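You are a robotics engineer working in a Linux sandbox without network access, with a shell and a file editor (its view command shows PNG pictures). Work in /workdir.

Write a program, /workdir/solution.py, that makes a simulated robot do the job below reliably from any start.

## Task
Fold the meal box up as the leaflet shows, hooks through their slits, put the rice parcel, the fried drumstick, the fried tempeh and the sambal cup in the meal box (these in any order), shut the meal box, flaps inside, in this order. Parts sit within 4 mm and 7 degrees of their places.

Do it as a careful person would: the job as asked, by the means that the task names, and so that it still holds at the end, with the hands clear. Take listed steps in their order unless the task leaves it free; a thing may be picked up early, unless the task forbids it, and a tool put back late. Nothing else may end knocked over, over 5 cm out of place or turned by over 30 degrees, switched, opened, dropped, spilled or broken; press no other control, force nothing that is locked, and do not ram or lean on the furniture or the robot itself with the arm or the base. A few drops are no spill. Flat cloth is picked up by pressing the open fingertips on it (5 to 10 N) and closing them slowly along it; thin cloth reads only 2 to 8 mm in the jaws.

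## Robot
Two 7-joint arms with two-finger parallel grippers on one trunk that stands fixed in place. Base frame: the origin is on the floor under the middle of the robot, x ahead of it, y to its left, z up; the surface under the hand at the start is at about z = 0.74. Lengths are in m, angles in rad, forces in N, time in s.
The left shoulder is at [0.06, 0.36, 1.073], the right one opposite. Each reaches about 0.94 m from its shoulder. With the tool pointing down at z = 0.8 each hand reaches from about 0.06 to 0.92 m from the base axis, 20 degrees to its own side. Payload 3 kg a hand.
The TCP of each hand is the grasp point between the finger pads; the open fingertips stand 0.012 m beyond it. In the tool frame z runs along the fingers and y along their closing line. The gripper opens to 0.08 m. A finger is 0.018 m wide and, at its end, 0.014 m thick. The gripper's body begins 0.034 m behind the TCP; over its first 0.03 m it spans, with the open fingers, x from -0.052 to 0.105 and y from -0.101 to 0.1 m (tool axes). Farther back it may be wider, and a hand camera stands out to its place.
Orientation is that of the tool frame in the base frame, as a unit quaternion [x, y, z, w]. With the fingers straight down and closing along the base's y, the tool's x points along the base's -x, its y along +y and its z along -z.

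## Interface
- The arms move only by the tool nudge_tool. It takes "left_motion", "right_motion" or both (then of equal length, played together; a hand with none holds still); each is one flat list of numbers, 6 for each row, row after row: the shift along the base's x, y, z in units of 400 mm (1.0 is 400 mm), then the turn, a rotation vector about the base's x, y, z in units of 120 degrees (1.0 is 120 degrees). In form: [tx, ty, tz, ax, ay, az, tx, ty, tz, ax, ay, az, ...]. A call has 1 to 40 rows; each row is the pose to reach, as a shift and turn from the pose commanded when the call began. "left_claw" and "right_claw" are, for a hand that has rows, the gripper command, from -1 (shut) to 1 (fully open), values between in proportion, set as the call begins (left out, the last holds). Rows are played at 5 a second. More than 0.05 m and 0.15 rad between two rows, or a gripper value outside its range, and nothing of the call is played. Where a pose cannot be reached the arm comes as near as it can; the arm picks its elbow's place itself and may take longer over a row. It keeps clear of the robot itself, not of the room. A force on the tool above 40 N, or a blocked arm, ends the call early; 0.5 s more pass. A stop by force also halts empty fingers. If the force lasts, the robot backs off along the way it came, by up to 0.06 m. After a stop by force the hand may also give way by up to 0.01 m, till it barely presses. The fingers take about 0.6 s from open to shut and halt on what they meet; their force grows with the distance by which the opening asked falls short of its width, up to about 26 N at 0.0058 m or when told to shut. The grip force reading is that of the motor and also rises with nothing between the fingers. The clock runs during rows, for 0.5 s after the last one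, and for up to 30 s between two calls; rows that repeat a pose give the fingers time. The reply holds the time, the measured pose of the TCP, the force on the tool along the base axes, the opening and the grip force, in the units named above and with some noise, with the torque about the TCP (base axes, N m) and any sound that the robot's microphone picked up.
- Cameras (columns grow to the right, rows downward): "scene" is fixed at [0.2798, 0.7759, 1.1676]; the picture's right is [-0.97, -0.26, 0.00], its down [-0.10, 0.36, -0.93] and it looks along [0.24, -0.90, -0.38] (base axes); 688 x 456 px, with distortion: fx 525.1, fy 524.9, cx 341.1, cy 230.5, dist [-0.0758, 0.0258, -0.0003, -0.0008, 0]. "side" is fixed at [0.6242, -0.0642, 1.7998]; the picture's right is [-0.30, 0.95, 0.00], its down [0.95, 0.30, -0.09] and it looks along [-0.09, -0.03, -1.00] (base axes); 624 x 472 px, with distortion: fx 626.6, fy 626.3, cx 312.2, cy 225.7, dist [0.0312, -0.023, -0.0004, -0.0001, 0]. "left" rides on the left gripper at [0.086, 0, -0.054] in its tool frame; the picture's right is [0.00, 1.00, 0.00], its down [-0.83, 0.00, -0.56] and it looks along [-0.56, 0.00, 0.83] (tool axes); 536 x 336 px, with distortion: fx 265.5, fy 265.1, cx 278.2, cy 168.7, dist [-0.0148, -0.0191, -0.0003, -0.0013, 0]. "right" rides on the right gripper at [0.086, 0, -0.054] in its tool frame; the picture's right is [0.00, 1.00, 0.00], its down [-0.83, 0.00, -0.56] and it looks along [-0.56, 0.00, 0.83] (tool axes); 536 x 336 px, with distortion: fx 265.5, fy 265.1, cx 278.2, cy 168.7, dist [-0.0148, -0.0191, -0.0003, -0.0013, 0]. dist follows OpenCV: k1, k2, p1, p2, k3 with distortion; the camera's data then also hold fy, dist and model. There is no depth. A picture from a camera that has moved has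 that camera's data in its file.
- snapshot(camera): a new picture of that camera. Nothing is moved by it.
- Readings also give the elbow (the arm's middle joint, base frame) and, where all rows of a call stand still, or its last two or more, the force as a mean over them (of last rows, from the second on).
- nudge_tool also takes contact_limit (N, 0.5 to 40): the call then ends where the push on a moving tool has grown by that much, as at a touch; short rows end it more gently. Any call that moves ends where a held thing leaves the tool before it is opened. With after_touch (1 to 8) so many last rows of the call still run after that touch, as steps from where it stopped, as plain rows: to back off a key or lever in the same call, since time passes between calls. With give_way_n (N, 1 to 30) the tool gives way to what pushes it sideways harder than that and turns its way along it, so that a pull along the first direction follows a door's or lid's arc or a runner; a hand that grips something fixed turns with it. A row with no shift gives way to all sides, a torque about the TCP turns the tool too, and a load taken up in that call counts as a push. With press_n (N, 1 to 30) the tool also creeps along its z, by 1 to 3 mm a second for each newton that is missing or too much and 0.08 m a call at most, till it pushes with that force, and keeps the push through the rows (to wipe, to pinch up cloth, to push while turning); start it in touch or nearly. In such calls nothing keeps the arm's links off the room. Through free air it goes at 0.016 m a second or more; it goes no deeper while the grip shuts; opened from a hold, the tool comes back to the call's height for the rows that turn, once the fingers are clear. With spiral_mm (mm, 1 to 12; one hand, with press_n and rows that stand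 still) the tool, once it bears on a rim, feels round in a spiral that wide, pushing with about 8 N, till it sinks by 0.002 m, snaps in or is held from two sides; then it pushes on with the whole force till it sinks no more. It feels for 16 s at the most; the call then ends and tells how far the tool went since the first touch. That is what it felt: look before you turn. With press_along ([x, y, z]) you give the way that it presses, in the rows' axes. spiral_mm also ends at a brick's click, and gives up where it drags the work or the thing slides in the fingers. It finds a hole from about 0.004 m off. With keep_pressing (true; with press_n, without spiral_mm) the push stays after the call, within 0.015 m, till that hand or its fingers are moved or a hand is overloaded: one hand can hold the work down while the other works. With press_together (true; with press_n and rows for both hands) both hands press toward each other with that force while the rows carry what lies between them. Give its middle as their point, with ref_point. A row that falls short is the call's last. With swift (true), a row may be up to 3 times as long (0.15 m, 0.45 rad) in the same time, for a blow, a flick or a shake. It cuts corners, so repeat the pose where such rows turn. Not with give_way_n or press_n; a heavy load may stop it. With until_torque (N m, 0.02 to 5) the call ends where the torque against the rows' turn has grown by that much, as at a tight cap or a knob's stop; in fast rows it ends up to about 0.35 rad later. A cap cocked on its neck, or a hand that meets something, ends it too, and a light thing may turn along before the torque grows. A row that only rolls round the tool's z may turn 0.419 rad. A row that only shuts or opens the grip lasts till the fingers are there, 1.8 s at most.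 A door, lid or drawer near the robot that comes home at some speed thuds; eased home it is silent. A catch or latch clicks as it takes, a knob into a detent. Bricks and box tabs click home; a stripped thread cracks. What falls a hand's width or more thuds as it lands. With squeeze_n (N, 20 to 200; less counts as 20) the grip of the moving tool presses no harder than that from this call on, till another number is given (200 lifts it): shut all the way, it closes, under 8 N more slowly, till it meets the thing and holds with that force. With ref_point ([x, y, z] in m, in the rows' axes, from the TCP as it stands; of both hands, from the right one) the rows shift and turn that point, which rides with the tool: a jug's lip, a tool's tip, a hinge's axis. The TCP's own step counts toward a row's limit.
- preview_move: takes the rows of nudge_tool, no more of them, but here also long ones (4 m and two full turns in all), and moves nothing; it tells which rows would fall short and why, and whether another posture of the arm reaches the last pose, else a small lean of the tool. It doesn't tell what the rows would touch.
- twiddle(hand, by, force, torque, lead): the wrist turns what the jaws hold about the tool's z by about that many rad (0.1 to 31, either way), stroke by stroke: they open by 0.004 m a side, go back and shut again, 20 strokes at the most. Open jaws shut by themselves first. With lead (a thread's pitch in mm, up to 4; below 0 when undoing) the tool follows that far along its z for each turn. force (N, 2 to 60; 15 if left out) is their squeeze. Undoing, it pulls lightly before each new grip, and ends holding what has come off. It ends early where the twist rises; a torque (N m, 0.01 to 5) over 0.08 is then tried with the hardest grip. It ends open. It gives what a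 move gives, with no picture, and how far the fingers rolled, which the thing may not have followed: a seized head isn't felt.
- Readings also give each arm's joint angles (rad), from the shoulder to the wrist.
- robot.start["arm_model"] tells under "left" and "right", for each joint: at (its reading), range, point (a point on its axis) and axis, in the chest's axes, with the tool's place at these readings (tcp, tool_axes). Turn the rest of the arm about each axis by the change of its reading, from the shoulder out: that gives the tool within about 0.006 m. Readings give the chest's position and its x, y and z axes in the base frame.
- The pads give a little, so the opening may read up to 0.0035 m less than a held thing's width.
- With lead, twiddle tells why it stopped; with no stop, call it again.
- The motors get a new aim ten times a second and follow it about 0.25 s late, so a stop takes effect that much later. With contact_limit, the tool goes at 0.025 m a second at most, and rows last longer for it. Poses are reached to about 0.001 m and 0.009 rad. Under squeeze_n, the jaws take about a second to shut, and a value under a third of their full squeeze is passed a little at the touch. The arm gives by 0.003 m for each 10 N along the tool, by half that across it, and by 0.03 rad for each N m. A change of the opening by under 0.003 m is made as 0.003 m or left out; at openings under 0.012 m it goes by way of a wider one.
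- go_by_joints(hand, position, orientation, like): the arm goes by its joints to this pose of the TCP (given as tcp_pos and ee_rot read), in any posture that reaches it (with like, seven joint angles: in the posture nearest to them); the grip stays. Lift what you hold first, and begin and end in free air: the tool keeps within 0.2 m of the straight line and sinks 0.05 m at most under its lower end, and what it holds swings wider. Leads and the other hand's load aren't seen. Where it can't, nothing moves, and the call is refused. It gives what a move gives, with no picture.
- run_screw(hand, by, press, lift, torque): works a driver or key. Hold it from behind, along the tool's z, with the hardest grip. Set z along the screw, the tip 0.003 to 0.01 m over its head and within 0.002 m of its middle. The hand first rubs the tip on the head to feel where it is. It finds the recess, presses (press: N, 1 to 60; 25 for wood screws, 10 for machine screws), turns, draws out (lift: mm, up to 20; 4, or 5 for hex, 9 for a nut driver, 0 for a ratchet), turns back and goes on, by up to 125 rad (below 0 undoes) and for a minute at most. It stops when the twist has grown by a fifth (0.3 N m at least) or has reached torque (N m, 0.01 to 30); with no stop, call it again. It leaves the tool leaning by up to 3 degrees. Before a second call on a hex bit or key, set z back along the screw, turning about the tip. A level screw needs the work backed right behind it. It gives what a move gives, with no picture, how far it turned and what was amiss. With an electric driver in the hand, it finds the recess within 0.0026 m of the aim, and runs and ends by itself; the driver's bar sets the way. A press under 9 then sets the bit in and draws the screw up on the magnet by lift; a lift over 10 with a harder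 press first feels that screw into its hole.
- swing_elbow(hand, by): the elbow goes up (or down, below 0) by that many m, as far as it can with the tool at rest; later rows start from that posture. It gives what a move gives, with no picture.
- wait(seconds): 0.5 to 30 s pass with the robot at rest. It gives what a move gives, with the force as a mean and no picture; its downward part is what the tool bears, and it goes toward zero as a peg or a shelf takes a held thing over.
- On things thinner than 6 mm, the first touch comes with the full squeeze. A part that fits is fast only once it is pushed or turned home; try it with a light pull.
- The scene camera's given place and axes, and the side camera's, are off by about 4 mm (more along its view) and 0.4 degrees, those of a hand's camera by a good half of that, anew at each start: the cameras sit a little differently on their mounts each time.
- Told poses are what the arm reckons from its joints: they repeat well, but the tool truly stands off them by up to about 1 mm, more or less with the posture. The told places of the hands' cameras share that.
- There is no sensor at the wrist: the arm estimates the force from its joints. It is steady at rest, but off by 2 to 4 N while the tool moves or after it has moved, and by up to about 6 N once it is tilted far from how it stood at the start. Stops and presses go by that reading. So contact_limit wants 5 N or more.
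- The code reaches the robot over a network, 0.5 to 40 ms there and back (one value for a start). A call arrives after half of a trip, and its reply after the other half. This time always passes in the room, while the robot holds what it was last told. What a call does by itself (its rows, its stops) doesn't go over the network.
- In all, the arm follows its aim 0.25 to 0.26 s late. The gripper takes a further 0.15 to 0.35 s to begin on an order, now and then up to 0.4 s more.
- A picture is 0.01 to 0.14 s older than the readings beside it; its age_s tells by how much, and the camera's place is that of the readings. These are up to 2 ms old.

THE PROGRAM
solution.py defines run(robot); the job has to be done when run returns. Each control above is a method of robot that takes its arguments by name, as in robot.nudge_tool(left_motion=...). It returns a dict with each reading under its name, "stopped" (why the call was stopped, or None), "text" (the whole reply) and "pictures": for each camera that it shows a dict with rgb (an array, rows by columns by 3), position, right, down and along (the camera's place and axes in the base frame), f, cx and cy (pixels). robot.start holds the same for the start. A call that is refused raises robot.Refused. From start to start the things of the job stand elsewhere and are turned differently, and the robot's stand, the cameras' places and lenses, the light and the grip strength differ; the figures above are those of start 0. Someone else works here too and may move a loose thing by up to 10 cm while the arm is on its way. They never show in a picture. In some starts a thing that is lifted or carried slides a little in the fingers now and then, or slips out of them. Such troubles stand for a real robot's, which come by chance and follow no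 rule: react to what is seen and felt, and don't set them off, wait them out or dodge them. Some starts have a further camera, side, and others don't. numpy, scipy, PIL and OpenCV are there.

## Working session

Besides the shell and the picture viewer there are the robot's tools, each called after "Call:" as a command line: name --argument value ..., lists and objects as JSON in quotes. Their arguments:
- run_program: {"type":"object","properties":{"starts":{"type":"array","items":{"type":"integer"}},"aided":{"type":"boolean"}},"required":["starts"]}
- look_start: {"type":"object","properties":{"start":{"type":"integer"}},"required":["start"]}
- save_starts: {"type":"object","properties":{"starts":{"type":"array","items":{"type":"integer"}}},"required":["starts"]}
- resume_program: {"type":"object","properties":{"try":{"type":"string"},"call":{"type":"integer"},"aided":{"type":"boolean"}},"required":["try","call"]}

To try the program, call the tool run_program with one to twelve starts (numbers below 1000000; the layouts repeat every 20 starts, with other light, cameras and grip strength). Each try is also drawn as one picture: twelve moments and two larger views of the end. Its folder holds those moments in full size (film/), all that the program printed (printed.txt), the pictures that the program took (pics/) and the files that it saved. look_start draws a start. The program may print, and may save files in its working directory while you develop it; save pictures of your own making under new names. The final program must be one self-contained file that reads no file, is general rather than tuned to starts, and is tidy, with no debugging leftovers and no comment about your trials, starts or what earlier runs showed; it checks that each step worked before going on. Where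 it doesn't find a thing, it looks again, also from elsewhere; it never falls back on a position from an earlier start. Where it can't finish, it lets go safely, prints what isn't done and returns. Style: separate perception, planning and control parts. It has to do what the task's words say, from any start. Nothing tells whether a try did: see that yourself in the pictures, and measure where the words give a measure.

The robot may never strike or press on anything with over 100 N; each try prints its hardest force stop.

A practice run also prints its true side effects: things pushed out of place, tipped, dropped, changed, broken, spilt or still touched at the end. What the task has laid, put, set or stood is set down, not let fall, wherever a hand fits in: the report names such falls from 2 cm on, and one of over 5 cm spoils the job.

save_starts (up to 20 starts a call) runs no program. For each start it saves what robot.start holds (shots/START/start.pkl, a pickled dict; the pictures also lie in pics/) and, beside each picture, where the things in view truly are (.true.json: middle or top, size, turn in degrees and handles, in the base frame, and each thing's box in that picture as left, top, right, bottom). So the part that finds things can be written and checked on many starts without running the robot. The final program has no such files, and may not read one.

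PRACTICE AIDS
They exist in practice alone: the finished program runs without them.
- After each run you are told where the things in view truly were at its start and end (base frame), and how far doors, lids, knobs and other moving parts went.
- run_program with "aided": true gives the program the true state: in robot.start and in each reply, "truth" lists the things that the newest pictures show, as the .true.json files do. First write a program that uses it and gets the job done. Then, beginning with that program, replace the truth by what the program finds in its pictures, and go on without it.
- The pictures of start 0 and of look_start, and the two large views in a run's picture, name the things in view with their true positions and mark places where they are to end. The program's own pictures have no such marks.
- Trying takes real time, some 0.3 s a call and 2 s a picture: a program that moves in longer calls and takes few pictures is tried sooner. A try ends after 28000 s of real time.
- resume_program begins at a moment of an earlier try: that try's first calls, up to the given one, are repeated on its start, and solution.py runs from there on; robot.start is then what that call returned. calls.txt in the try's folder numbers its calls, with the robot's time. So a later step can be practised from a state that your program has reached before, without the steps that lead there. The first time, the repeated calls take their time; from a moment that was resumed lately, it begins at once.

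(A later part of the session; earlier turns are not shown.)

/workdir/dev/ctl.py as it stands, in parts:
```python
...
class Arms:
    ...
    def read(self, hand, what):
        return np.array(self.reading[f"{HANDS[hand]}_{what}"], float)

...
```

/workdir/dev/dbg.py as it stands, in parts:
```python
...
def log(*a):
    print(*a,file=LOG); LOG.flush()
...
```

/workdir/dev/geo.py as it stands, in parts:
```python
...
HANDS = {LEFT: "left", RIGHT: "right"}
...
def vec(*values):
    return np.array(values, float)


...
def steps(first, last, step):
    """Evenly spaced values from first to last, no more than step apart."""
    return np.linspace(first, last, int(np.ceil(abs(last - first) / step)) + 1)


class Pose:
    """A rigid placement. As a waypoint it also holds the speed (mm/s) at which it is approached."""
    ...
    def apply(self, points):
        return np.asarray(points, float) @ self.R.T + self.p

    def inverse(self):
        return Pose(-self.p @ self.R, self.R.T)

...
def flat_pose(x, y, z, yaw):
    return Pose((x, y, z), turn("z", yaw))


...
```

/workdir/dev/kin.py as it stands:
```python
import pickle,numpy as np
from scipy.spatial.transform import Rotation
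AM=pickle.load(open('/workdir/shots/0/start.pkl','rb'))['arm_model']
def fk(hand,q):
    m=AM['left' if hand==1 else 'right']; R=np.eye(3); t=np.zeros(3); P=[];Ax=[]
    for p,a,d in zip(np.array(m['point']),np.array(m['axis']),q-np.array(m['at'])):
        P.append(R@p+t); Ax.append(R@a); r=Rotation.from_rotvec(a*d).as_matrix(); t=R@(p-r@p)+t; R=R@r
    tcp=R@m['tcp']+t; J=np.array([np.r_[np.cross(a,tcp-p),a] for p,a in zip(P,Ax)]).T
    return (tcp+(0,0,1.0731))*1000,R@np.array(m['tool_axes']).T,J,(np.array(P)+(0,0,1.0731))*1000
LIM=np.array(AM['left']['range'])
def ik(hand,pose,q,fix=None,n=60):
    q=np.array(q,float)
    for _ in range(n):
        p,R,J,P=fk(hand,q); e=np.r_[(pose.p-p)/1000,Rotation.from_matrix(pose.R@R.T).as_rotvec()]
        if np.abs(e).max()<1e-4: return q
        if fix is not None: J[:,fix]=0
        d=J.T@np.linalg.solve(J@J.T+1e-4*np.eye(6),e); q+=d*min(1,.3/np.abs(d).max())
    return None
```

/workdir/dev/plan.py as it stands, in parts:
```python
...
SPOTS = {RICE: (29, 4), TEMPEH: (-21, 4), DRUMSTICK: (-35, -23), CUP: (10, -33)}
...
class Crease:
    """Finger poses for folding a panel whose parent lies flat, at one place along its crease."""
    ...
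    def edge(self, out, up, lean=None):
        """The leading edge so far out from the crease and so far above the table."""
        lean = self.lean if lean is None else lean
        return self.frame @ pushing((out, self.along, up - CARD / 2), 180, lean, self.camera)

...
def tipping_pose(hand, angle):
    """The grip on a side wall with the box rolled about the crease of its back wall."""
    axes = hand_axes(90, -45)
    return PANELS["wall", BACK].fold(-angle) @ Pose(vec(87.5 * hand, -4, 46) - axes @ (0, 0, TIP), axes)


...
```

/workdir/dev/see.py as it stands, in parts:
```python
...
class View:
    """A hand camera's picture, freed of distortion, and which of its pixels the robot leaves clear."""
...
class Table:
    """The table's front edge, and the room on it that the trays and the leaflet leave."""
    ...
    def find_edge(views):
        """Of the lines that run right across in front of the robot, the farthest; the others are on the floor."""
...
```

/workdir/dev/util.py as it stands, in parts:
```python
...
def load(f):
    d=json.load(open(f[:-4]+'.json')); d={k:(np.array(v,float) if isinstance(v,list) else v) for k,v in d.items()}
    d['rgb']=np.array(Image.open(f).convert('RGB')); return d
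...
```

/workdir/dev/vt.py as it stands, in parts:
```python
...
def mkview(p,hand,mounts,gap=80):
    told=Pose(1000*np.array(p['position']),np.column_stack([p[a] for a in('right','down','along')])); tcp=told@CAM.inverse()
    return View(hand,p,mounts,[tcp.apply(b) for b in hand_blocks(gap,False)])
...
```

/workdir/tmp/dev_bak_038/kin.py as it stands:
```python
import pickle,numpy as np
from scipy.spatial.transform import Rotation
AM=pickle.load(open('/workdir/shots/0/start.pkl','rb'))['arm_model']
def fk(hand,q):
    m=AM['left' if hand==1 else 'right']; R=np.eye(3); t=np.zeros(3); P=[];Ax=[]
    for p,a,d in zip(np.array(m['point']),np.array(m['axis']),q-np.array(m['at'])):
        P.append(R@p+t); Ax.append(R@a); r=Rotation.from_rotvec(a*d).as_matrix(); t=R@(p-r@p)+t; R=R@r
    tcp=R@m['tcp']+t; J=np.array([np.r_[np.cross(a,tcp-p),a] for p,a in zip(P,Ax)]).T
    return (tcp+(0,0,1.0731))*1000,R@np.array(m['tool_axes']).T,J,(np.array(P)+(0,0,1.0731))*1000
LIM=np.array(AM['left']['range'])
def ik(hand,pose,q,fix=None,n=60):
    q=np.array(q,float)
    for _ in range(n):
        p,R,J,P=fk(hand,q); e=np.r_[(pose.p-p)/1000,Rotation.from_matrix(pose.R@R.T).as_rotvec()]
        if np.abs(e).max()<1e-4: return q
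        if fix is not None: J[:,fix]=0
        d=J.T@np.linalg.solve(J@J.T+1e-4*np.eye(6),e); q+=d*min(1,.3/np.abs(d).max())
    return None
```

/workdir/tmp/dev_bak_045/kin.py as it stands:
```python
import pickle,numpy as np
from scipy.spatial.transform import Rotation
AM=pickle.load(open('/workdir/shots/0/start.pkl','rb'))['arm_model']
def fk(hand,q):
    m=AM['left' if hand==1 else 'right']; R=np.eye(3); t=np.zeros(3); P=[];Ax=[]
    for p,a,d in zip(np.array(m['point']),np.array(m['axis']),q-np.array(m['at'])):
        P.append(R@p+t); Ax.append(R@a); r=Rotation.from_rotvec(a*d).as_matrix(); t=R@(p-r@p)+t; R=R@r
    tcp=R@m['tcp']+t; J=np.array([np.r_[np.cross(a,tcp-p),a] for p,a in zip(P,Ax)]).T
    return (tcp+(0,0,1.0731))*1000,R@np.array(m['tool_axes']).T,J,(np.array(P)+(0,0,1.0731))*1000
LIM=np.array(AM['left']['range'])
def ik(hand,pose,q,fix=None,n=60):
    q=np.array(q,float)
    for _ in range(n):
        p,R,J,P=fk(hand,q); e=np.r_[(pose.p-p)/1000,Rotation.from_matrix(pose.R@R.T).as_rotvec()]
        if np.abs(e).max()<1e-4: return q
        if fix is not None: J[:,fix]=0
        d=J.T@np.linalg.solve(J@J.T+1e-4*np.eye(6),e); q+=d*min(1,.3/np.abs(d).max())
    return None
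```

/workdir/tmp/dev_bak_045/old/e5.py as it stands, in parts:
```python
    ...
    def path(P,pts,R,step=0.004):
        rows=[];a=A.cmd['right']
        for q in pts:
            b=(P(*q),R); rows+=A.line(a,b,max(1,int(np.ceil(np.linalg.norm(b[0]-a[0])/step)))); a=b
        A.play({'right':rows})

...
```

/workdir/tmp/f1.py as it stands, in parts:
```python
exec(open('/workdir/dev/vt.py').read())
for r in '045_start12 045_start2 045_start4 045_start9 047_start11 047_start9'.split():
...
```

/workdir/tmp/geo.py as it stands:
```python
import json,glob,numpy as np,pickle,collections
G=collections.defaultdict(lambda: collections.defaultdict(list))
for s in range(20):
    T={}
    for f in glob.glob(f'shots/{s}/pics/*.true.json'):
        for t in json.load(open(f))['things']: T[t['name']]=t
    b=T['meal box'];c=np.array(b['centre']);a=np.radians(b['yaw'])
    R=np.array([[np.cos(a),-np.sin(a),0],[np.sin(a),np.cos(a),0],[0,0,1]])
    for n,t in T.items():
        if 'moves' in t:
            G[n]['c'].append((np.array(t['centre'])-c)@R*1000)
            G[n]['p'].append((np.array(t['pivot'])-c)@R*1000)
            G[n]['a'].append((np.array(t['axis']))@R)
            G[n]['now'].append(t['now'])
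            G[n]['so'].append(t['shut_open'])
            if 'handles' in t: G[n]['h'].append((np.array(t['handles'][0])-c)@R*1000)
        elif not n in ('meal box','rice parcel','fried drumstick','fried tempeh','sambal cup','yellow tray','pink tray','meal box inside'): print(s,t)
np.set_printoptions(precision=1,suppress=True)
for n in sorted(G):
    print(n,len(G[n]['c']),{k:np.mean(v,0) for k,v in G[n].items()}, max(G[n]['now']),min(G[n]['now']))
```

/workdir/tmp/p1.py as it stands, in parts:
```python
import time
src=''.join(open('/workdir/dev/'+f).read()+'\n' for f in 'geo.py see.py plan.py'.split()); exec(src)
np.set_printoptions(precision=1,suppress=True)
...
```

```bash
cd /workdir; sed -n '/== 12 /,$p' runs/051_start2/log.txt | cut -c1-190 | head -75
```

```text
== 12 bend the back left tab 301.2
caught up 0.2 aim 0.2 du -1.2 306.4 l[ 2.8 -0.   0.1] F[6. 1. 0.] | [-1. -1.  1.] 0 t0 BRH=145.1 LID=0.3 RWG=32.1
prised 308.5 l[-0.1 -0.6  0.3] F[ 0. -0.  0.] | [-1. -1.  1.] 0 t0 BRH=88.3 BRT=59.6
loose 309.7 l[ 0.4 -0.5 -0.1] F[ 0.  1. -1.] | [-1. -1.  1.] 0 t0 BRT=26.2
tab 313.0 l[ 0.5 -0.5  0.4] F[-1. -0. -0.] | [-1. -1.  1.] 0 t0 BRT=122.3
LOOK32 317.3 l [559.4   1.8] 93.8 a0.80 err[0.9 0.6] -0.2 BRT=60/61
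== 13 hook in the four corners 317.3
caught up 0.3 aim 0.3 du -1.6 326.2 l[ 0.5 -2.4  0.9] F[-2. -7. -1.] | [-1. -1.  1.] 0 t0 FRH=88.3
caught up 0.3 aim -0.5 du -1.6 328.6 l[ 0.4 -2.4  1.2] F[ 0. -6.  0.] | [ 0. -1.  1.] 0 t0 
prised 331.5 l[ 0.6 -2.4  2.4] F[-0. -6.  2.] | [0. 0. 1.] 0 t0 FW=41.1
   !! heard: click
pressed 338.9 l[ 3.1 -1.7  0.4] F[ 7. -4.  2.] r[ 0.2 -1.6  8.5] F[-4.  1. 17.] | [-1. -1.  1.] 0 t0 FRT=90.7 FW=89
off 340.2 | [ 0. -1.  1.] 0 t0 
LOOK34 345.6 lr [559.5   0.5] 94.0 a0.73 err[-0.6 -0.4] -0.0 FRT=83/91 FW=87/89
== 13 hook in the four corners RETRY 345.6
LOOK35 352.1 r [559.8  -0.6] 93.9 a0.68 err[-1.7 -0.7] -0.1 
   !! heard: click
pressed 359.9 r[-2.8 -0.4  0.1] F[-8. -1. -2.] l[-0.5 -1.8  8.8] F[ 2.  2. 19.] | [ 2. -0.  1.] 0 t0 BRT=60.6 FLT=90.8
off 361.2 | [ 2. -0.  1.] 0 t0 
LOOK37 366.7 lr [559.8   1. ] 94.0 a0.74 err[-0.1 -0.8] 0.0 FRT=83/91 FW=87/89 FLT=82/91
== 13 hook in the four corners RETRY 366.7
pinched 1.30 374.5 r[0.3 0.1 0. ] F[-1.  0.  0.] | [2. 1. 2.] -0 t1 LW=90.7
tipped 379.8 r[-0.1 -0.1  1.4] F[-2. -1.  3.] | [ 1. 60. 60.] 1 t91 BW=90.5
   !! heard: click
pressed 383.9 l[ 1.4 -0.6 -0.5] F[ 2. -0. -1.] r[-1.9 -0.   1.4] F[-6. -1.  1.] | [-2. 59. 59.] -0 t91 BRT=90.7
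settled -1 [1.54, -1.25] [-0.03, 0.35]
LOOK39 402.4 lr [559.   0.] 94.2 a0.64 err[-1.   0.1] 0.2 LID=1/0 BW=90/90 BRT=86/91 FRT=84/90 FLT=85/90
== 13 hook in the four corners RETRY 402.4
LOOK41 405.1 lr [559.   -0.3] 94.2 a0.61 err[-1.3  0.1] 0.2 BRT=86/91 FRT=84/90 FLT=86/90
   !! heard: click
squeeze 0 412.8 l[ 0.7 -1.   0. ] F[-1. -1. -1.] r[ 0.1 -0.6  0.4] F[-3. -1. -2.] | [ 1. -0.  1.] 1 t0 BLT=88.3
squeeze 4 413.7 l[ 4.  -1.2 -0.2] F[ 6. -1. -1.] r[-3.3 -0.9  0.8] F[-10.  -1.  -2.] | [ 1. -1.  1.] 1 t0 BLT=90.7
off 415.1 | [ 1. -0.  1.] 1 t0 
LOOK43 418.6 lr [559.4  -0.3] 94.7 a0.65 err[-1.3 -0.3] 0.1 BRT=86/91 FRT=84/90 BLT=87/91 FLT=85/90
== 14 turn the box round 418.6
pinched 1.10 428.3 r[-0.3  0.3  0.5] F[-1.  0. -1.] | [0. 0. 1.] 0 t0 
settled -1 [0.65, -0.31] [0.65, -0.31]
LOOK45 443.6 lr [543.1  -0.7] -89.5 a0.69 err[1.7 1.1] 0.0 BRT=87/91 FRT=86/90 BLT=85/91 FLT=83/90
== 15 put the rice parcel in the box 443.6
LOOK47 448.8 lr [543.7   0.9] -90.3 a0.70 err[0.1 1.7] -0.8 
  food47 parcel err[629.7 480.4   0. ] 14 0.51t 0.45t
  food47 parcel err[-1.3  1.   0. ] 4 0.84t 0.42
  food48 parcel err[-1.2  0.4  0. ] -0 0.89t 0.37
  food49 parcel err[-1.2  0.2  0. ] 0 0.87t 0.38
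grasp 50.5 52.400000000000006 6.6
LOOK50 470.7 l [542.1   0.6] -90.0 a0.56 err[0.4 0.1] -0.5 
spot [29.  4. 26.] 0 held err[-1.  -0.7  0. ] 1
down 0.7 gap 52.4 475.3 r[-0.3  0.1  0.7] F[ 1. -0. -1.] | [-0. -0.  1.] 0 t0 
LOOK52 480.9 rl [542.2   0.8] -90.0 a0.57 err[0.2 0.2] -0.4 
  food52 parcel
  stock parcel [29. 12.] 0 err[-1.2 -0.2  2. ] 0 t0;
shove 0 [array([-16.5,   4. ]), array([-10.5,   4. ]), array([7.5, 4. ])]
   !! stopped in row 3 (right hand): the force on the tool passed its limit at 40 N (the readings are from after the stop); the commanded pose is now the me
SETBACK a move was stopped in row 3 (right hand): the force on the tool passed its limit at 40 N (the readings are from after the stop); the commanded pose is now the measured one
settled -1 [0.3, -0.1] [0.06, 0.08]
LOOK54 492.4 lr
LOOK56 499.2 lr
LOOK58 508.3 lr [554.4  10.2] 90.3 a0.27 err[-0.2 -0.6] -179.7 LID=2/30 TF=0/-60
== 16 put the fried tempeh in the box 508.3
pinched 0.00 520.9 l[-0.1  0.8  0.1] F[ 1. -0.  0.] | [-82. -64.   1.] 176 t0 BLH=85 BW=88.3 LID=84.2 LWG=20.4 TF=-64.5
SETBACK the fingers have missed the card
LOOK60 531.5 lr
LOOK62 538.7 lr
LOOK64 547.8 lr
SETBACK the box is nowhere to be seen
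LOOK66 556.4 lr
settled 1 [-0.21, 0.54] [0.1, 0.31]
LOOK68 564.8 lr
LOOK70 574.0 lr
SETBACK the box is nowhere to be seen
LOOK72 582.7 lr
LOOK74 589.7 lr
LOOK76 597.2 lr
SETBACK the box is nowhere to be seen
LOOK78 605.9 lr
```

```bash
cd /workdir && sed -n '/== 10 /,/== 11 /p;/== 13 /,$p' runs/051_start9/log.txt | cut -c1-190 | head -48; echo; sed -n '/== 10 /,$p' runs/051_start11/log.txt | cut -c1-230 | head -24; echo; grep -B6 -A12 -m1 SETBACK runs/051_start5/log.txt | cut -c1-190
```

```text
== 10 fold the back left hook 225.8
   !! stopped in row 6 (left hand): the force on the tool passed its limit at 40 N (the readings are from after the stop); the commanded pose is now the mea
SETBACK a move was stopped in row 6 (left hand): the force on the tool passed its limit at 40 N (the readings are from after the stop); the commanded pose is now the measured one
LOOK27 245.6 lr [481.9   1.7] 90.0 a0.81 err[-0.3  0.1] -0.0 BRH=1/-0
settled 1 [0.37, 0.03] [0.37, 0.03]
settled -1 [0.61, -0.22] [0.39, 0.01]
LOOK29 252.9 lr [482.    1.8] 90.1 a0.83 err[-0.2 -0. ] 0.1 BRH=-0/-0
== 10 fold the back left hook RETRY 252.9
settled 1 [0.37, 0.03] [0.37, 0.03]
LOOK30 259.4 l [481.9   3.6] 90.0 a0.85 err[0.6 1.1] 0.0 
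caught up 0.6 aim 0.6 du -1.2 267.1 l[ 2.8  0.5 -0.2] F[7. 1. 1.] | [-1. -1.  1.] -0 t0 
hook 270.9 l[-0.   0.   0.8] F[1. 1. 3.] | [-1. -1.  1.] -0 t0 BRH=172
LOOK31 274.4 l [482.9   3.8] 90.1 a0.85 err[0.8 0.1] 0.1 BRH=76/89
== 11 crease the left wing 274.4
== 13 hook in the four corners 318.2
caught up 0.6 aim 0.6 du -1.1 327.1 l[ 0.5 -2.9  1.7] F[ 1. -7.  0.] | [-0. -1.  1.] 1 t0 FRH=88.8 FW=0.8
caught up 0.6 aim -0.2 du -1.2 329.4 l[ 0.5 -2.8  0.3] F[ 1. -5.  0.] | [-0. -0.  1.] 1 t0 
prised 332.3 l[-0.  -1.4  1.3] F[ 1. -3.  2.] | [-0. -0.  1.] 1 t0 FW=43.7
   !! stopped in row 8 (left hand): the force on the tool passed its limit at 40 N (the readings are from after the stop); the commanded pose is now the mea
SETBACK a move was stopped in row 8 (left hand): the force on the tool passed its limit at 40 N (the readings are from after the stop); the commanded pose is now the measured one
LOOK37 347.3 lr [483.5   3.9] 90.7 a0.78 err[-0.1  0.5] 0.1 FRT=1/1 FW=17/17
settled 1 [0.66, -0.28] [0.31, 0.08]
settled -1 [0.44, -0.04] [0.44, -0.04]
LOOK39 355.1 lr [483.9   4.2] 90.8 a0.82 err[0.2 0.1] 0.1 FRT=-1/1 FW=15/17
== 13 hook in the four corners RETRY 355.1
LOOK40 361.1 l [483.4   5.1] 90.5 a0.86 err[1.1 0.6] -0.1 
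   !! heard: click
pressed 372.4 l[ 3.1 -1.4  0.1] F[ 9. -2.  0.] r[ 0.7 -0.8  8.8] F[-3.  3. 24.] | [-0. -1.  1.] 0 t0 FRT=90.7 FW=90.4
off 373.8 | [-0. -1.  1.] 0 t0 
settled -1 [0.37, 0.03] [0.37, 0.03]
LOOK42 379.8 lr [484.2   3.6] 91.0 a0.74 err[-0.4 -0.2] 0.3 FRT=86/91 FW=91/90
== 13 hook in the four corners RETRY 379.8
settled -1 [0.37, 0.03] [0.37, 0.03]
LOOK43 386.7 r [484.7   2.8] 90.7 a0.76 err[-1.2 -0.7] 0.1 
   !! heard: click
pressed 394.5 r[-2.2 -0.3 -0.2] F[-5. -3.  0.] l[-0.9 -0.6  8.7] F[ 4.  4. 22.] | [1. 1. 1.] 0 t0 BRT=60.8 FLT=90.7
off 395.8 | [1. 1. 1.] 0 t0 
settled -1 [0.37, 0.03] [0.37, 0.03]
LOOK45 402.0 lr [484.3   4.3] 91.0 a0.78 err[ 0.3 -0.3] 0.3 FRT=87/91 FW=91/90 FLT=85/91
== 13 hook in the four corners RETRY 402.0
settled -1 [0.37, 0.03] [0.37, 0.03]
pinched 1.20 410.6 r[ 0.1  0.5 -0.1] F[-2. -2.  2.] | [1. 0. 2.] 0 t1 
   !! stopped in row 17 (right hand): the force on the tool passed its limit at 40 N (the readings are from after the stop); the commanded pose is now the m
SETBACK a move was stopped in row 17 (right hand): the force on the tool passed its limit at 40 N (the readings are from after the stop); the commanded pose is now the measured one
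   !! right hand out of reach, approached as far as the arm can: row 2 (row 2: joint 1, 5 at its end (1 is at the shoulder); short by 0.019 m and 0.052 rad)
SHORT [(-1, array([-312. ,  139.5,  420. ]), array([-104. ,  144.5,  271. ]), [2.854, 0.506, -1.847, 2.466, 2.855, -0.447, -1.84])]
   !! right hand out of reach, approached as far as the arm can: row 2 (row 2: joint 1, 5 at its end (1 is at the shoulder); short by 0.033 m and 0.14 rad)
SHORT [(-1, array([-192.3,  117.5,  420. ]), array([-104.7,  144.2,  273.1]), [2.859, 0.494, -1.855, 2.461, 2.848, -0.459, -1.845])]

== 10 fold the back left hook 282.4
   !! left hand out of reach, approached as far as the arm can: row 7 (row 7: the arm would meet the other arm; short by 0.01 m and 0.0 rad)
SHORT [(1, array([141.4,  76. ,  14.2]), array([141.4,  76.6,  29.8]), [0.504, 0.532, 0.325, 2.215, -0.592, 0.744, -0.288])]
SETBACK an arm fell short of its pose
settled -1 [-2.23, 2.64] [0.16, 0.01]
LOOK30 306.5 lr [ 471.4 -133.5] 88.3 a0.82 err[-0.5 -0.4] 0.0 BRH=1/-0
settled -1 [0.66, -0.58] [0.13, -0.03]
LOOK32 313.4 lr [ 470.9 -134. ] 88.4 a0.81 err[-1.   0.1] 0.2 BRH=-0/-0
== 10 fold the back left hook RETRY 313.4
LOOK33 319.1 l [ 471.2 -132.7] 88.4 a0.84 err[ 0.3 -0.2] 0.2 
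   !! left hand out of reach, approached as far as the arm can: row 11 (row 11: the arm would meet the other arm; short by 0.004 m and 0.0 rad)
SHORT [(1, array([141.4,  76. ,  14.2]), array([141.2,  75.3,  18. ]), [-0.094, 0.864, 0.927, 2.149, -1.114, 1.049, 0.007])]
SETBACK an arm fell short of its pose
   !! left hand out of reach, approached as far as the arm can: row 4 (row 4: the arm would meet the other arm; short by 0.013 m and 0.0 rad)
SHORT [(1, array([126.2,  75.6, 230. ]), array([129.9,  76.2,  53.1]), [-0.389, 1.494, 1.414, 2.112, -1.548, 1.705, 0.112])]
   !! left hand out of reach, approached as far as the arm can: row 5 (row 5: the arm would meet the other arm; short by 0.015 m and 0.0 rad)
SHORT [(1, array([114.9,  75.1, 230. ]), array([115.3,  74.3, 129.1]), [-0.367, 1.37, 1.527, 2.084, -1.384, 1.744, 0.099])]
   !! left hand out of reach, approached as far as the arm can: row 1 (row 1: the arm would meet the other arm; short by 0.034 m and 0.0 rad)
SHORT [(1, array([439.3, 133.2, 420. ]), array([115.2,  74.3, 138.4]), [-0.368, 1.358, 1.541, 2.082, -1.365, 1.751, 0.096])]
   !! left hand out of reach, approached as far as the arm can: row 1 (row 1: the arm would meet the other arm; short by 0.02 m and 0.0 rad)
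SHORT [(1, array([319.8, 110. , 420. ]), array([115.5,  74.6, 159.2]), [-0.374, 1.332, 1.576, 2.079, -1.328, 1.77, 0.091])]
   !! left hand out of reach, approached as far as the arm can: row 1 (row 1: the arm would meet the other arm; short by 0.034 m and 0.0 rad)
SHORT [(1, array([532.8,   5.7, 420. ]), array([115.6,  74.5, 159.1]), [-0.374, 1.332, 1.576, 2.079, -1.328, 1.77, 0.091])]
SETBACK the box is nowhere to be seen

LOOK32 299.9 l [560.4  -0.2] 88.0 a0.85 err[-0.2  0.6] -0.3 BRT=61/61
== 13 hook in the four corners 299.9
caught up 0.6 aim 0.6 du -1.3 308.8 l[ 0.9 -2.7  1.4] F[-0. -6.  0.] | [ 0. -1.  1.] 0 t0 FRH=88.8
caught up 0.6 aim -0.2 du -1.7 311.1 l[ 0.6 -2.3  0.8] F[ 0. -6. -0.] | [0. 0. 1.] 0 t0 
prised 314.0 l[ 0.1 -1.9  1.2] F[ 1. -3.  2.] | [1. 0. 1.] 1 t0 FW=42.9
   !! stopped in row 8 (left hand): the force on the tool passed its limit at 40 N (the readings are from after the stop); the commanded pose is now the mea
SETBACK a move was stopped in row 8 (left hand): the force on the tool passed its limit at 40 N (the readings are from after the stop); the commanded pose is now the measured one
LOOK34 328.8 lr [558.8   0.7] 88.6 a0.84 err[-0.4  1.2] 0.3 FRT=1/0 FW=16/16
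settled 1 [0.59, -0.26] [-0.01, 0.34]
LOOK36 335.6 lr [560.4   0.9] 88.5 a0.85 err[-0.1 -0.4] 0.2 FRT=2/0 FW=15/16
== 13 hook in the four corners RETRY 335.6
LOOK37 341.7 l [560.2   1.4] 88.3 a0.84 err[0.4 0.8] 0.1 
   !! heard: click
pressed 352.3 l[ 3.5 -0.9  0.4] F[ 7. -4.  0.] r[ 0.9 -1.8  9.2] F[-4.  4. 22.] | [-0. -1.  1.] -0 t0 FRT=90.7 FW=90.5
off 353.6 | [-0. -1.  1.] 1 t0 
LOOK39 358.9 lr [560.8   1.4] 88.5 a0.80 err[0.4 0.2] 0.3 FRT=88/91 FW=91/90
== 13 hook in the four corners RETRY 358.9
LOOK40 365.3 r [560.8   1.2] 88.6 a0.76 err[0.2 0.2] 0.4 
   !! heard: click
```

```bash
cd /workdir && cat >> dev/kin.py <<'E'
def capsules(hand,q,s=1):
    p,R,J,P=fk(hand,np.array(q)); A=J[3:].T; z=R[:,2]; o=s*A[5]; f=(P[3]-P[5]); a5=A[4]*np.sign(A[4]@f); t=P[5]-p; top=p+z*(t@z)
    return [(P[3]-60*A[3],P[3]+60*A[3],60),(P[5]+a5*310,P[5]+a5*210,60),(P[5]+a5*200+80*o,P[5]+a5*60+80*o,25),(P[5]-10*o,P[5]+70*o,50),(top-60*z,top+80*z,40),
            (p-70*z-75*R[:,1],p-70*z+75*R[:,1],32),(p-60*z-35*R[:,0],p-60*z+90*R[:,0],20)]
def between(CA,CB):
    t=np.linspace(0,1,9)[:,None]; pts=lambda C:(np.vstack([a+(b-a)*t for a,b,r in C]),np.repeat([c[2] for c in C],9))
    (a,ra),(b,rb)=pts(CA),pts(CB); D=np.linalg.norm(a[:,None]-b,axis=2)-ra[:,None]-rb; i,j=np.unravel_index(D.argmin(),D.shape); return round(D.min()),int(i//9),int(j//9)
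def joints(r):
    import re,ast
    return [(float(l.split()[0]),[ast.literal_eval(x) for x in re.findall(r'\[.*?\]',l)]) for l in open(f'/workdir/runs/{r}/joints.txt')]
E
cat > tmp/c1.py <<'E'
import sys,re,ast; sys.path.insert(0,'dev')
from kin import *
for r in '047_start9 051_start11 051_start9 051_start5'.split():
    sh=[ast.literal_eval(re.findall(r'\[[^\[\]]*\]',l)[-1]) for l in open(f'runs/{r}/log.txt') if l.startswith('SHORT')]
    ok=[]
    for t,v in joints(r):
        D=[between(capsules(1,v[0],a),capsules(-1,v[2],b)) for a in(1,-1) for b in(1,-1)]
        if v[0] in sh: print(r,t,D)
        else: ok.append((D,t))
    for k in range(4): print('  ok',k,sorted((D[k],t) for D,t in ok)[:4])
E
python3 tmp/c1.py | cut -c1-150 | awk 'NR<=16 || /ok/'; awk '$1>224 && $1<236' runs/051_start9/joints.txt;  awk '$1>405 && $1<420' runs/051_start9/joints.txt | cut -d']' -f3
```

```text
047_start9 249.4 [(15, 4, 3), (72, 4, 3), (15, 4, 3), (72, 4, 3)]
047_start9 251.0 [(16, 4, 3), (73, 4, 3), (16, 4, 3), (73, 4, 3)]
047_start9 275.6 [(14, 4, 3), (73, 4, 3), (14, 4, 3), (73, 4, 3)]
047_start9 279.2 [(16, 4, 3), (75, 4, 3), (16, 4, 3), (75, 4, 3)]
047_start9 279.9 [(16, 4, 3), (75, 4, 3), (16, 4, 3), (75, 4, 3)]
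047_start9 282.1 [(57, 4, 5), (57, 4, 5), (57, 4, 5), (57, 4, 5)]
047_start9 306.3 [(15, 4, 2), (76, 4, 3), (15, 4, 2), (76, 4, 3)]
047_start9 308.3 [(13, 4, 2), (76, 4, 3), (13, 4, 2), (76, 4, 3)]
047_start9 309.1 [(13, 4, 2), (77, 4, 3), (13, 4, 2), (77, 4, 3)]
  ok 0 [((15, 4, 2), 307.4), ((15, 4, 3), 250.3), ((16, 4, 3), 251.7), ((16, 4, 3), 276.7)]
  ok 1 [((17, 6, 6), 107.2), ((17, 6, 6), 134.5), ((35, 5, 5), 398.1), ((38, 6, 6), 428.3)]
  ok 2 [((13, 3, 4), 398.1), ((14, 3, 4), 389.6), ((15, 4, 2), 307.4), ((15, 4, 3), 250.3)]
  ok 3 [((13, 3, 4), 398.1), ((14, 3, 4), 389.6), ((16, 3, 4), 392.9), ((17, 3, 4), 395.2)]
051_start11 284.4 [(14, 4, 3), (66, 4, 3), (14, 4, 3), (66, 4, 3)]
051_start11 325.7 [(13, 4, 3), (65, 4, 3), (13, 4, 3), (65, 4, 3)]
051_start11 329.2 [(12, 4, 3), (64, 4, 3), (12, 4, 3), (64, 4, 3)]
  ok 0 [((13, 4, 3), 326.8), ((15, 4, 3), 285.6), ((17, 6, 6), 147.1), ((17, 6, 6), 178.6)]
  ok 1 [((17, 6, 6), 147.1), ((17, 6, 6), 178.6), ((25, 4, 5), 83.5), ((40, 4, 5), 333.1)]
  ok 2 [((13, 4, 3), 326.8), ((15, 4, 3), 285.6), ((17, 6, 6), 147.1), ((17, 6, 6), 178.6)]
  ok 3 [((17, 6, 6), 147.1), ((17, 6, 6), 178.6), ((25, 4, 5), 83.5), ((40, 4, 5), 333.1)]
  ok 0 [((-8, 5, 5), 449.9), ((9, 5, 5), 446.0), ((16, 5, 5), 448.0), ((16, 6, 6), 106.5)]
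  ok 1 [((-8, 5, 5), 449.9), ((9, 5, 5), 446.0), ((16, 5, 5), 448.0), ((16, 6, 6), 106.5)]
  ok 2 [((-8, 5, 5), 449.9), ((9, 5, 5), 446.0), ((16, 5, 5), 448.0), ((16, 6, 6), 106.5)]
  ok 3 [((-8, 5, 5), 449.9), ((9, 5, 5), 446.0), ((16, 5, 5), 448.0), ((16, 6, 6), 106.5)]
  ok 0 [((16, 6, 6), 129.7), ((16, 6, 6), 157.4), ((32, 5, 5), 314.0), ((33, 4, 3), 373.0)]
  ok 1 [((16, 6, 6), 129.7), ((16, 6, 6), 157.4), ((32, 5, 5), 314.0), ((37, 6, 5), 503.1)]
  ok 2 [((11, 3, 4), 314.0), ((14, 3, 4), 305.6), ((15, 3, 4), 311.1), ((16, 3, 4), 308.8)]
  ok 3 [((11, 3, 4), 314.0), ((14, 3, 4), 305.6), ((15, 3, 4), 311.1), ((16, 3, 4), 308.8)]
224.8 [0.005, -0.073, 0.387, 2.55, 0.337, 0.616, -1.449] [0.1131, 0.3291, 1.3941] [0.553, 0.548, 0.066, 2.297, 0.077, 0.26, -1.038] [0.2569, -0.232, 1.3]
228.7 [0.3, 0.424, 0.257, 2.48, -0.77, 0.553, -0.307] [0.2481, 0.2797, 1.3278] [0.552, 0.548, 0.068, 2.295, 0.077, 0.26, -1.038] [0.2569, -0.232, 1.3]
229.6 [0.288, 0.41, 0.25, 2.499, -0.778, 0.543, -0.316] [0.2449, 0.284, 1.331] [0.552, 0.548, 0.068, 2.295, 0.077, 0.26, -1.038] [0.2569, -0.232, 1.3]
231.1 [0.291, 0.419, 0.246, 2.496, -0.784, 0.541, -0.309] [0.2467, 0.2831, 1.3289] [0.552, 0.546, 0.068, 2.297, 0.075, 0.264, -1.037] [0.2569, -0.232, 1.3]
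233.0 [0.291, 0.419, 0.246, 2.496, -0.784, 0.541, -0.309] [0.2467, 0.2831, 1.3289] [0.548, 0.546, 0.07, 2.297, 0.077, 0.262, -1.04] [0.2572, -0.2328, 1.3]
235.9 [0.244, -0.166, 0.419, 2.503, -0.22, 0.995, -0.782] [0.0731, 0.322, 1.3969] [0.548, 0.546, 0.07, 2.297, 0.077, 0.262, -1.04] [0.2572, -0.2328, 1.3]
 [0.405, 0.757, 0.054, 1.7, 0.274, 1.421, 0.293
 [0.405, 0.757, 0.052, 1.703, 0.274, 1.419, 0.293
 [2.248, 0.967, -1.187, 2.854, -0.281, -0.44, 1.651
 [2.244, 0.963, -1.187, 2.852, -0.283, -0.435, 1.648
 [2.246, 0.965, -1.187, 2.852, -0.281, -0.435, 1.648
 [2.243, 0.969, -1.183, 2.85, -0.281, -0.436, 1.649
```

```bash
cd /workdir
cat > tmp/k1.py <<'E'
import sys; sys.path.insert(0,'dev')
from kin import *
exec(''.join(open('/workdir/dev/'+f).read()+'\n' for f in 'geo.py see.py plan.py'.split()))
np.set_printoptions(precision=2,suppress=True,linewidth=200)
F=flat_pose(482,2,740,90)
for q in ([0.3, 0.424, 0.257, 2.48, -0.77, 0.553, -0.307],[0.288, 0.41, 0.25, 2.499, -0.778, 0.543, -0.316]): print(F.inverse().apply(fk(1,np.array(q))[0]))
print(Crease(('hook',1,1),76,18).edge(6.2,5).p)
for r,t0,t1,F in (('051_start2',374.5,379.8,flat_pose(559.8,1,740,94)),('051_start9',410.6,415,flat_pose(484.3,4.3,740,91)),('047_start2',361.8,365.7,flat_pose(565.8,1.2,740,91.8))):
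    J=joints(r); q=[v[2] for t,v in J if t<=t0+.01][-1]; qe=[v[2] for t,v in J if t>t0+.01][0]
    print(r,q,qe)
    for a in steps(0,91.5,6):
        q=ik(-1,F@tipping_pose(-1,a),q)
        if round(a/5.72)%4==0: print('  ',round(a),q)
E
python3 tmp/k1.py
```

```text
[141.42  75.63  15.85]
[150.43  75.97  17.43]
[141.35  76.    19.19]
051_start2 [0.34, 0.986, 0.089, 1.271, 0.171, 1.635, 0.291] [2.224, 1.297, -1.066, 2.421, 2.449, 0.297, -0.826]
   0 [0.34 0.99 0.09 1.27 0.17 1.63 0.29]
   23 [0.41 0.6  0.06 1.86 0.13 1.04 0.31]
   46 [ 0.54  0.37 -0.    2.29 -0.01  0.47  0.47]
   69 [ 1.26  0.42 -0.72  2.55 -0.53 -0.11  1.11]
   92 [ 1.89  1.01 -1.04  2.71 -0.13 -0.6   1.35]
051_start9 [0.405, 0.757, 0.052, 1.703, 0.274, 1.419, 0.293] [2.248, 0.967, -1.187, 2.854, -0.281, -0.44, 1.651]
   0 [0.41 0.76 0.05 1.7  0.27 1.42 0.29]
   23 [0.51 0.44 0.03 2.15 0.23 0.91 0.35]
   46 [ 0.69  0.25 -0.05  2.51  0.01  0.38  0.61]
   69 [ 1.66  0.4  -1.04  2.66 -0.99 -0.1   1.7 ]
   92 [ 2.31  1.19 -1.25  2.81 -0.58 -0.5   2.03]
047_start2 [0.326, 0.986, 0.094, 1.276, 0.185, 1.625, 0.314] [1.892, 0.986, -1.03, 2.695, -0.072, -0.545, 1.328]
   0 [0.33 0.99 0.09 1.27 0.19 1.63 0.32]
   23 [0.4  0.6  0.07 1.86 0.14 1.04 0.34]
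   46 [ 0.54  0.38 -0.01  2.28 -0.01  0.47  0.51]
   69 [ 1.26  0.42 -0.71  2.53 -0.56 -0.08  1.17]
   92 [ 1.92  1.04 -1.08  2.69 -0.19 -0.54  1.46]
```

```bash
cd /workdir && grep -l "plan_slide\|folding_place" tmp/*.py; f=$(grep -l "plan_slide" tmp/[a-df-z]*.py | tail -1); cat $f | head -40; python3 - <<'E'
import json
for t in json.load(open('/workdir/shots/9/pics/000_scene.true.json'))['things']:
    if t['name'] in('leaflet','pink tray','yellow tray'): print(t)
E
cat dev/clear.py | head -24; nproc
```

```text
{'name': 'pink tray', 'centre': [0.575, -0.48, 0.746], 'size': [0.13, 0.2, 0.012], 'yaw': -165.0, 'tilt': 0, 'foot_top_z': [0.74, 0.752], 'box': [380, 211, 442, 236]}
{'name': 'leaflet', 'centre': [0.763, -0.118, 0.873], 'size': [0.42, 0.193, 0.265], 'yaw': -86.0, 'tilt': 0, 'foot_top_z': [0.74, 1.005], 'box': [158, 118, 346, 285]}
"""hand/panel clearances"""
import numpy as np
from scipy.spatial import ConvexHull
exec(open('/workdir/dev/geo.py').read()+open('/workdir/dev/plan.py').read())
def slab(rows): return np.array([(x,y,12-h) for h,x0,x1,y0,y1 in rows for x in(x0,x1) for y in(y0,y1)],float)
def hand_parts(gap):
    g=gap/2; P={}
    for s in(1,-1):
        P[f'tip{s}']=slab([(0,-9,9,s*g,s*(g+14)),(18,-9,9,s*g,s*(g+16))])
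        P[f'fin{s}']=slab([(18,-10.5,10.5,s*g,s*(g+17)),(33,-10.5,10.5,s*g,s*(g+26)),(46,-10.5,10.5,s*g,s*(g+26))])
    P['palm']=slab([(45.5,-16,16,-95,95),(52,-19.5,19.5,-98,98),(60,-21,21,-101,101),(100,-29,29,-101,101),(115,-31,31,-85,85)])
    P['bulge']=slab([(57.5,-52.5,0,-16,16),(92,-52.5,0,-16,16)])
    P['cam']=slab([(59,84,94,-13,13),(76,70,107,-13,13),(92,78,100,-13,13)])
    P['rod']=slab([(66,78,86,-7,7),(80,10,86,-7,7),(100,10,30,-7,7)])
    P['link7']=np.array([(44*cos(a),44*sin(a),12-h) for a in range(0,360,30) for h in(112,210)])
    return P
def panel_pts(angles,step=2):
    out={}
    for n,T in panel_poses(angles).items():
        o=PANELS[n].outline; lo,hi=o.min(0),o.max(0)
        g=np.array([(x,y) for x in np.arange(lo[0],hi[0],step) for y in np.arange(lo[1],hi[1],step) if cv2.pointPolygonTest(o.astype('f4'),(x,y),False)>=0]+[a+(b-a)*t for a,b in zip(o,np.roll(o,1,0)) for t in np.linspace(0,1,80)])
        out[n]=T.apply(np.c_[g,np.full(len(g),.75)])
    return out
def dist(hull,pts):
2
```

```bash
cd /workdir && cat > tmp/lay.py <<'E'
exec(open('/workdir/dev/vt.py').read())
L={}
for k in range(20):
    TR={}
    for s in (k,k+20,k+40,k+60,k+80,k+100):
        for f in glob.glob(f"/workdir/shots/{s}/pics/*.true.json"): TR.update({t['name']:t for t in json.load(open(f))['things']})
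    S=pickle.load(open(f'/workdir/shots/{k}/start.pkl','rb')); M={1:Pose(),-1:Pose()}
    e=Table.find_edge([mkview(S['pictures'][HANDS[h]],h,M) for h in HANDS]+[View(1,S['pictures']['scene'],M,[])])
    L[k]=dict(edge=e and int(e),**{n:TR.get(n) for n in('meal box','leaflet','pink tray','yellow tray',*[f.name for f in SPOTS])})
    g=lambda n:L[k][n] and (*np.round(1000*vec(*L[k][n]['centre'][:2])).astype(int).tolist(),L[k][n]['yaw'])
    print(k,e,g('meal box'),g('leaflet'),g('yellow tray'),g('pink tray'),[n for n in L[k] if not L[k][n]])
json.dump(L,open('/workdir/dev/layouts.json','w'))
E
python3 tmp/lay.py
```

```text
0 348 (578, -66, 86.0) None (536, 320, 86.0) (588, -366, 136.0) ['leaflet']
1 340 (610, -163, 81.0) None (536, 270, -95.0) (579, -406, -99.0) ['leaflet']
2 436 (573, -93, -97.0) None None (611, -499, 48.0) ['leaflet', 'yellow tray']
3 342 (523, 17, 129.0) None (517, 369, 157.0) (641, -354, 113.0) ['leaflet']
4 340 (520, 14, -58.0) None (496, 300, -119.0) (490, -271, -93.0) ['leaflet']
5 450 (614, 57, -21.0) None (638, 419, -102.0) (563, -350, -168.0) ['leaflet']
6 350 (503, -110, -127.0) None (523, 170, -84.0) (612, -561, -63.0) ['leaflet']
7 350 (521, 113, -158.0) None (671, 402, 76.0) (563, -326, 113.0) ['leaflet']
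8 440 (623, 13, -169.0) None (703, 355, 37.0) (620, -369, 27.0) ['leaflet']
9 346 (482, -117, 46.0) (763, -118, -86.0) None (575, -480, -165.0) ['yellow tray']
10 448 (686, -260, 54.0) None (646, 235, 10.0) None ['leaflet', 'pink tray']
11 342 (545, -189, -41.0) None (526, 176, -58.0) (494, -450, 75.0) ['leaflet']
12 442 (687, 57, 103.0) None (683, 377, -42.0) (530, -254, 8.0) ['leaflet']
13 390 (528, -153, -51.0) None (569, 187, 0.0) None ['leaflet', 'pink tray']
14 398 (523, -43, -129.0) None (587, 284, 49.0) None ['leaflet', 'pink tray']
15 438 (553, -203, -106.0) None (714, 127, -46.0) None ['leaflet', 'pink tray']
16 388 (519, -145, 163.0) None None (640, -445, -90.0) ['leaflet', 'yellow tray']
17 454 (619, -55, -1.0) None (642, 434, -161.0) (674, -344, -117.0) ['leaflet']
18 394 (575, 42, -175.0) None None None ['leaflet', 'pink tray', 'yellow tray']
19 400 (587, 10, -104.0) None (575, 281, 53.0) (587, -419, -134.0) ['leaflet']
```

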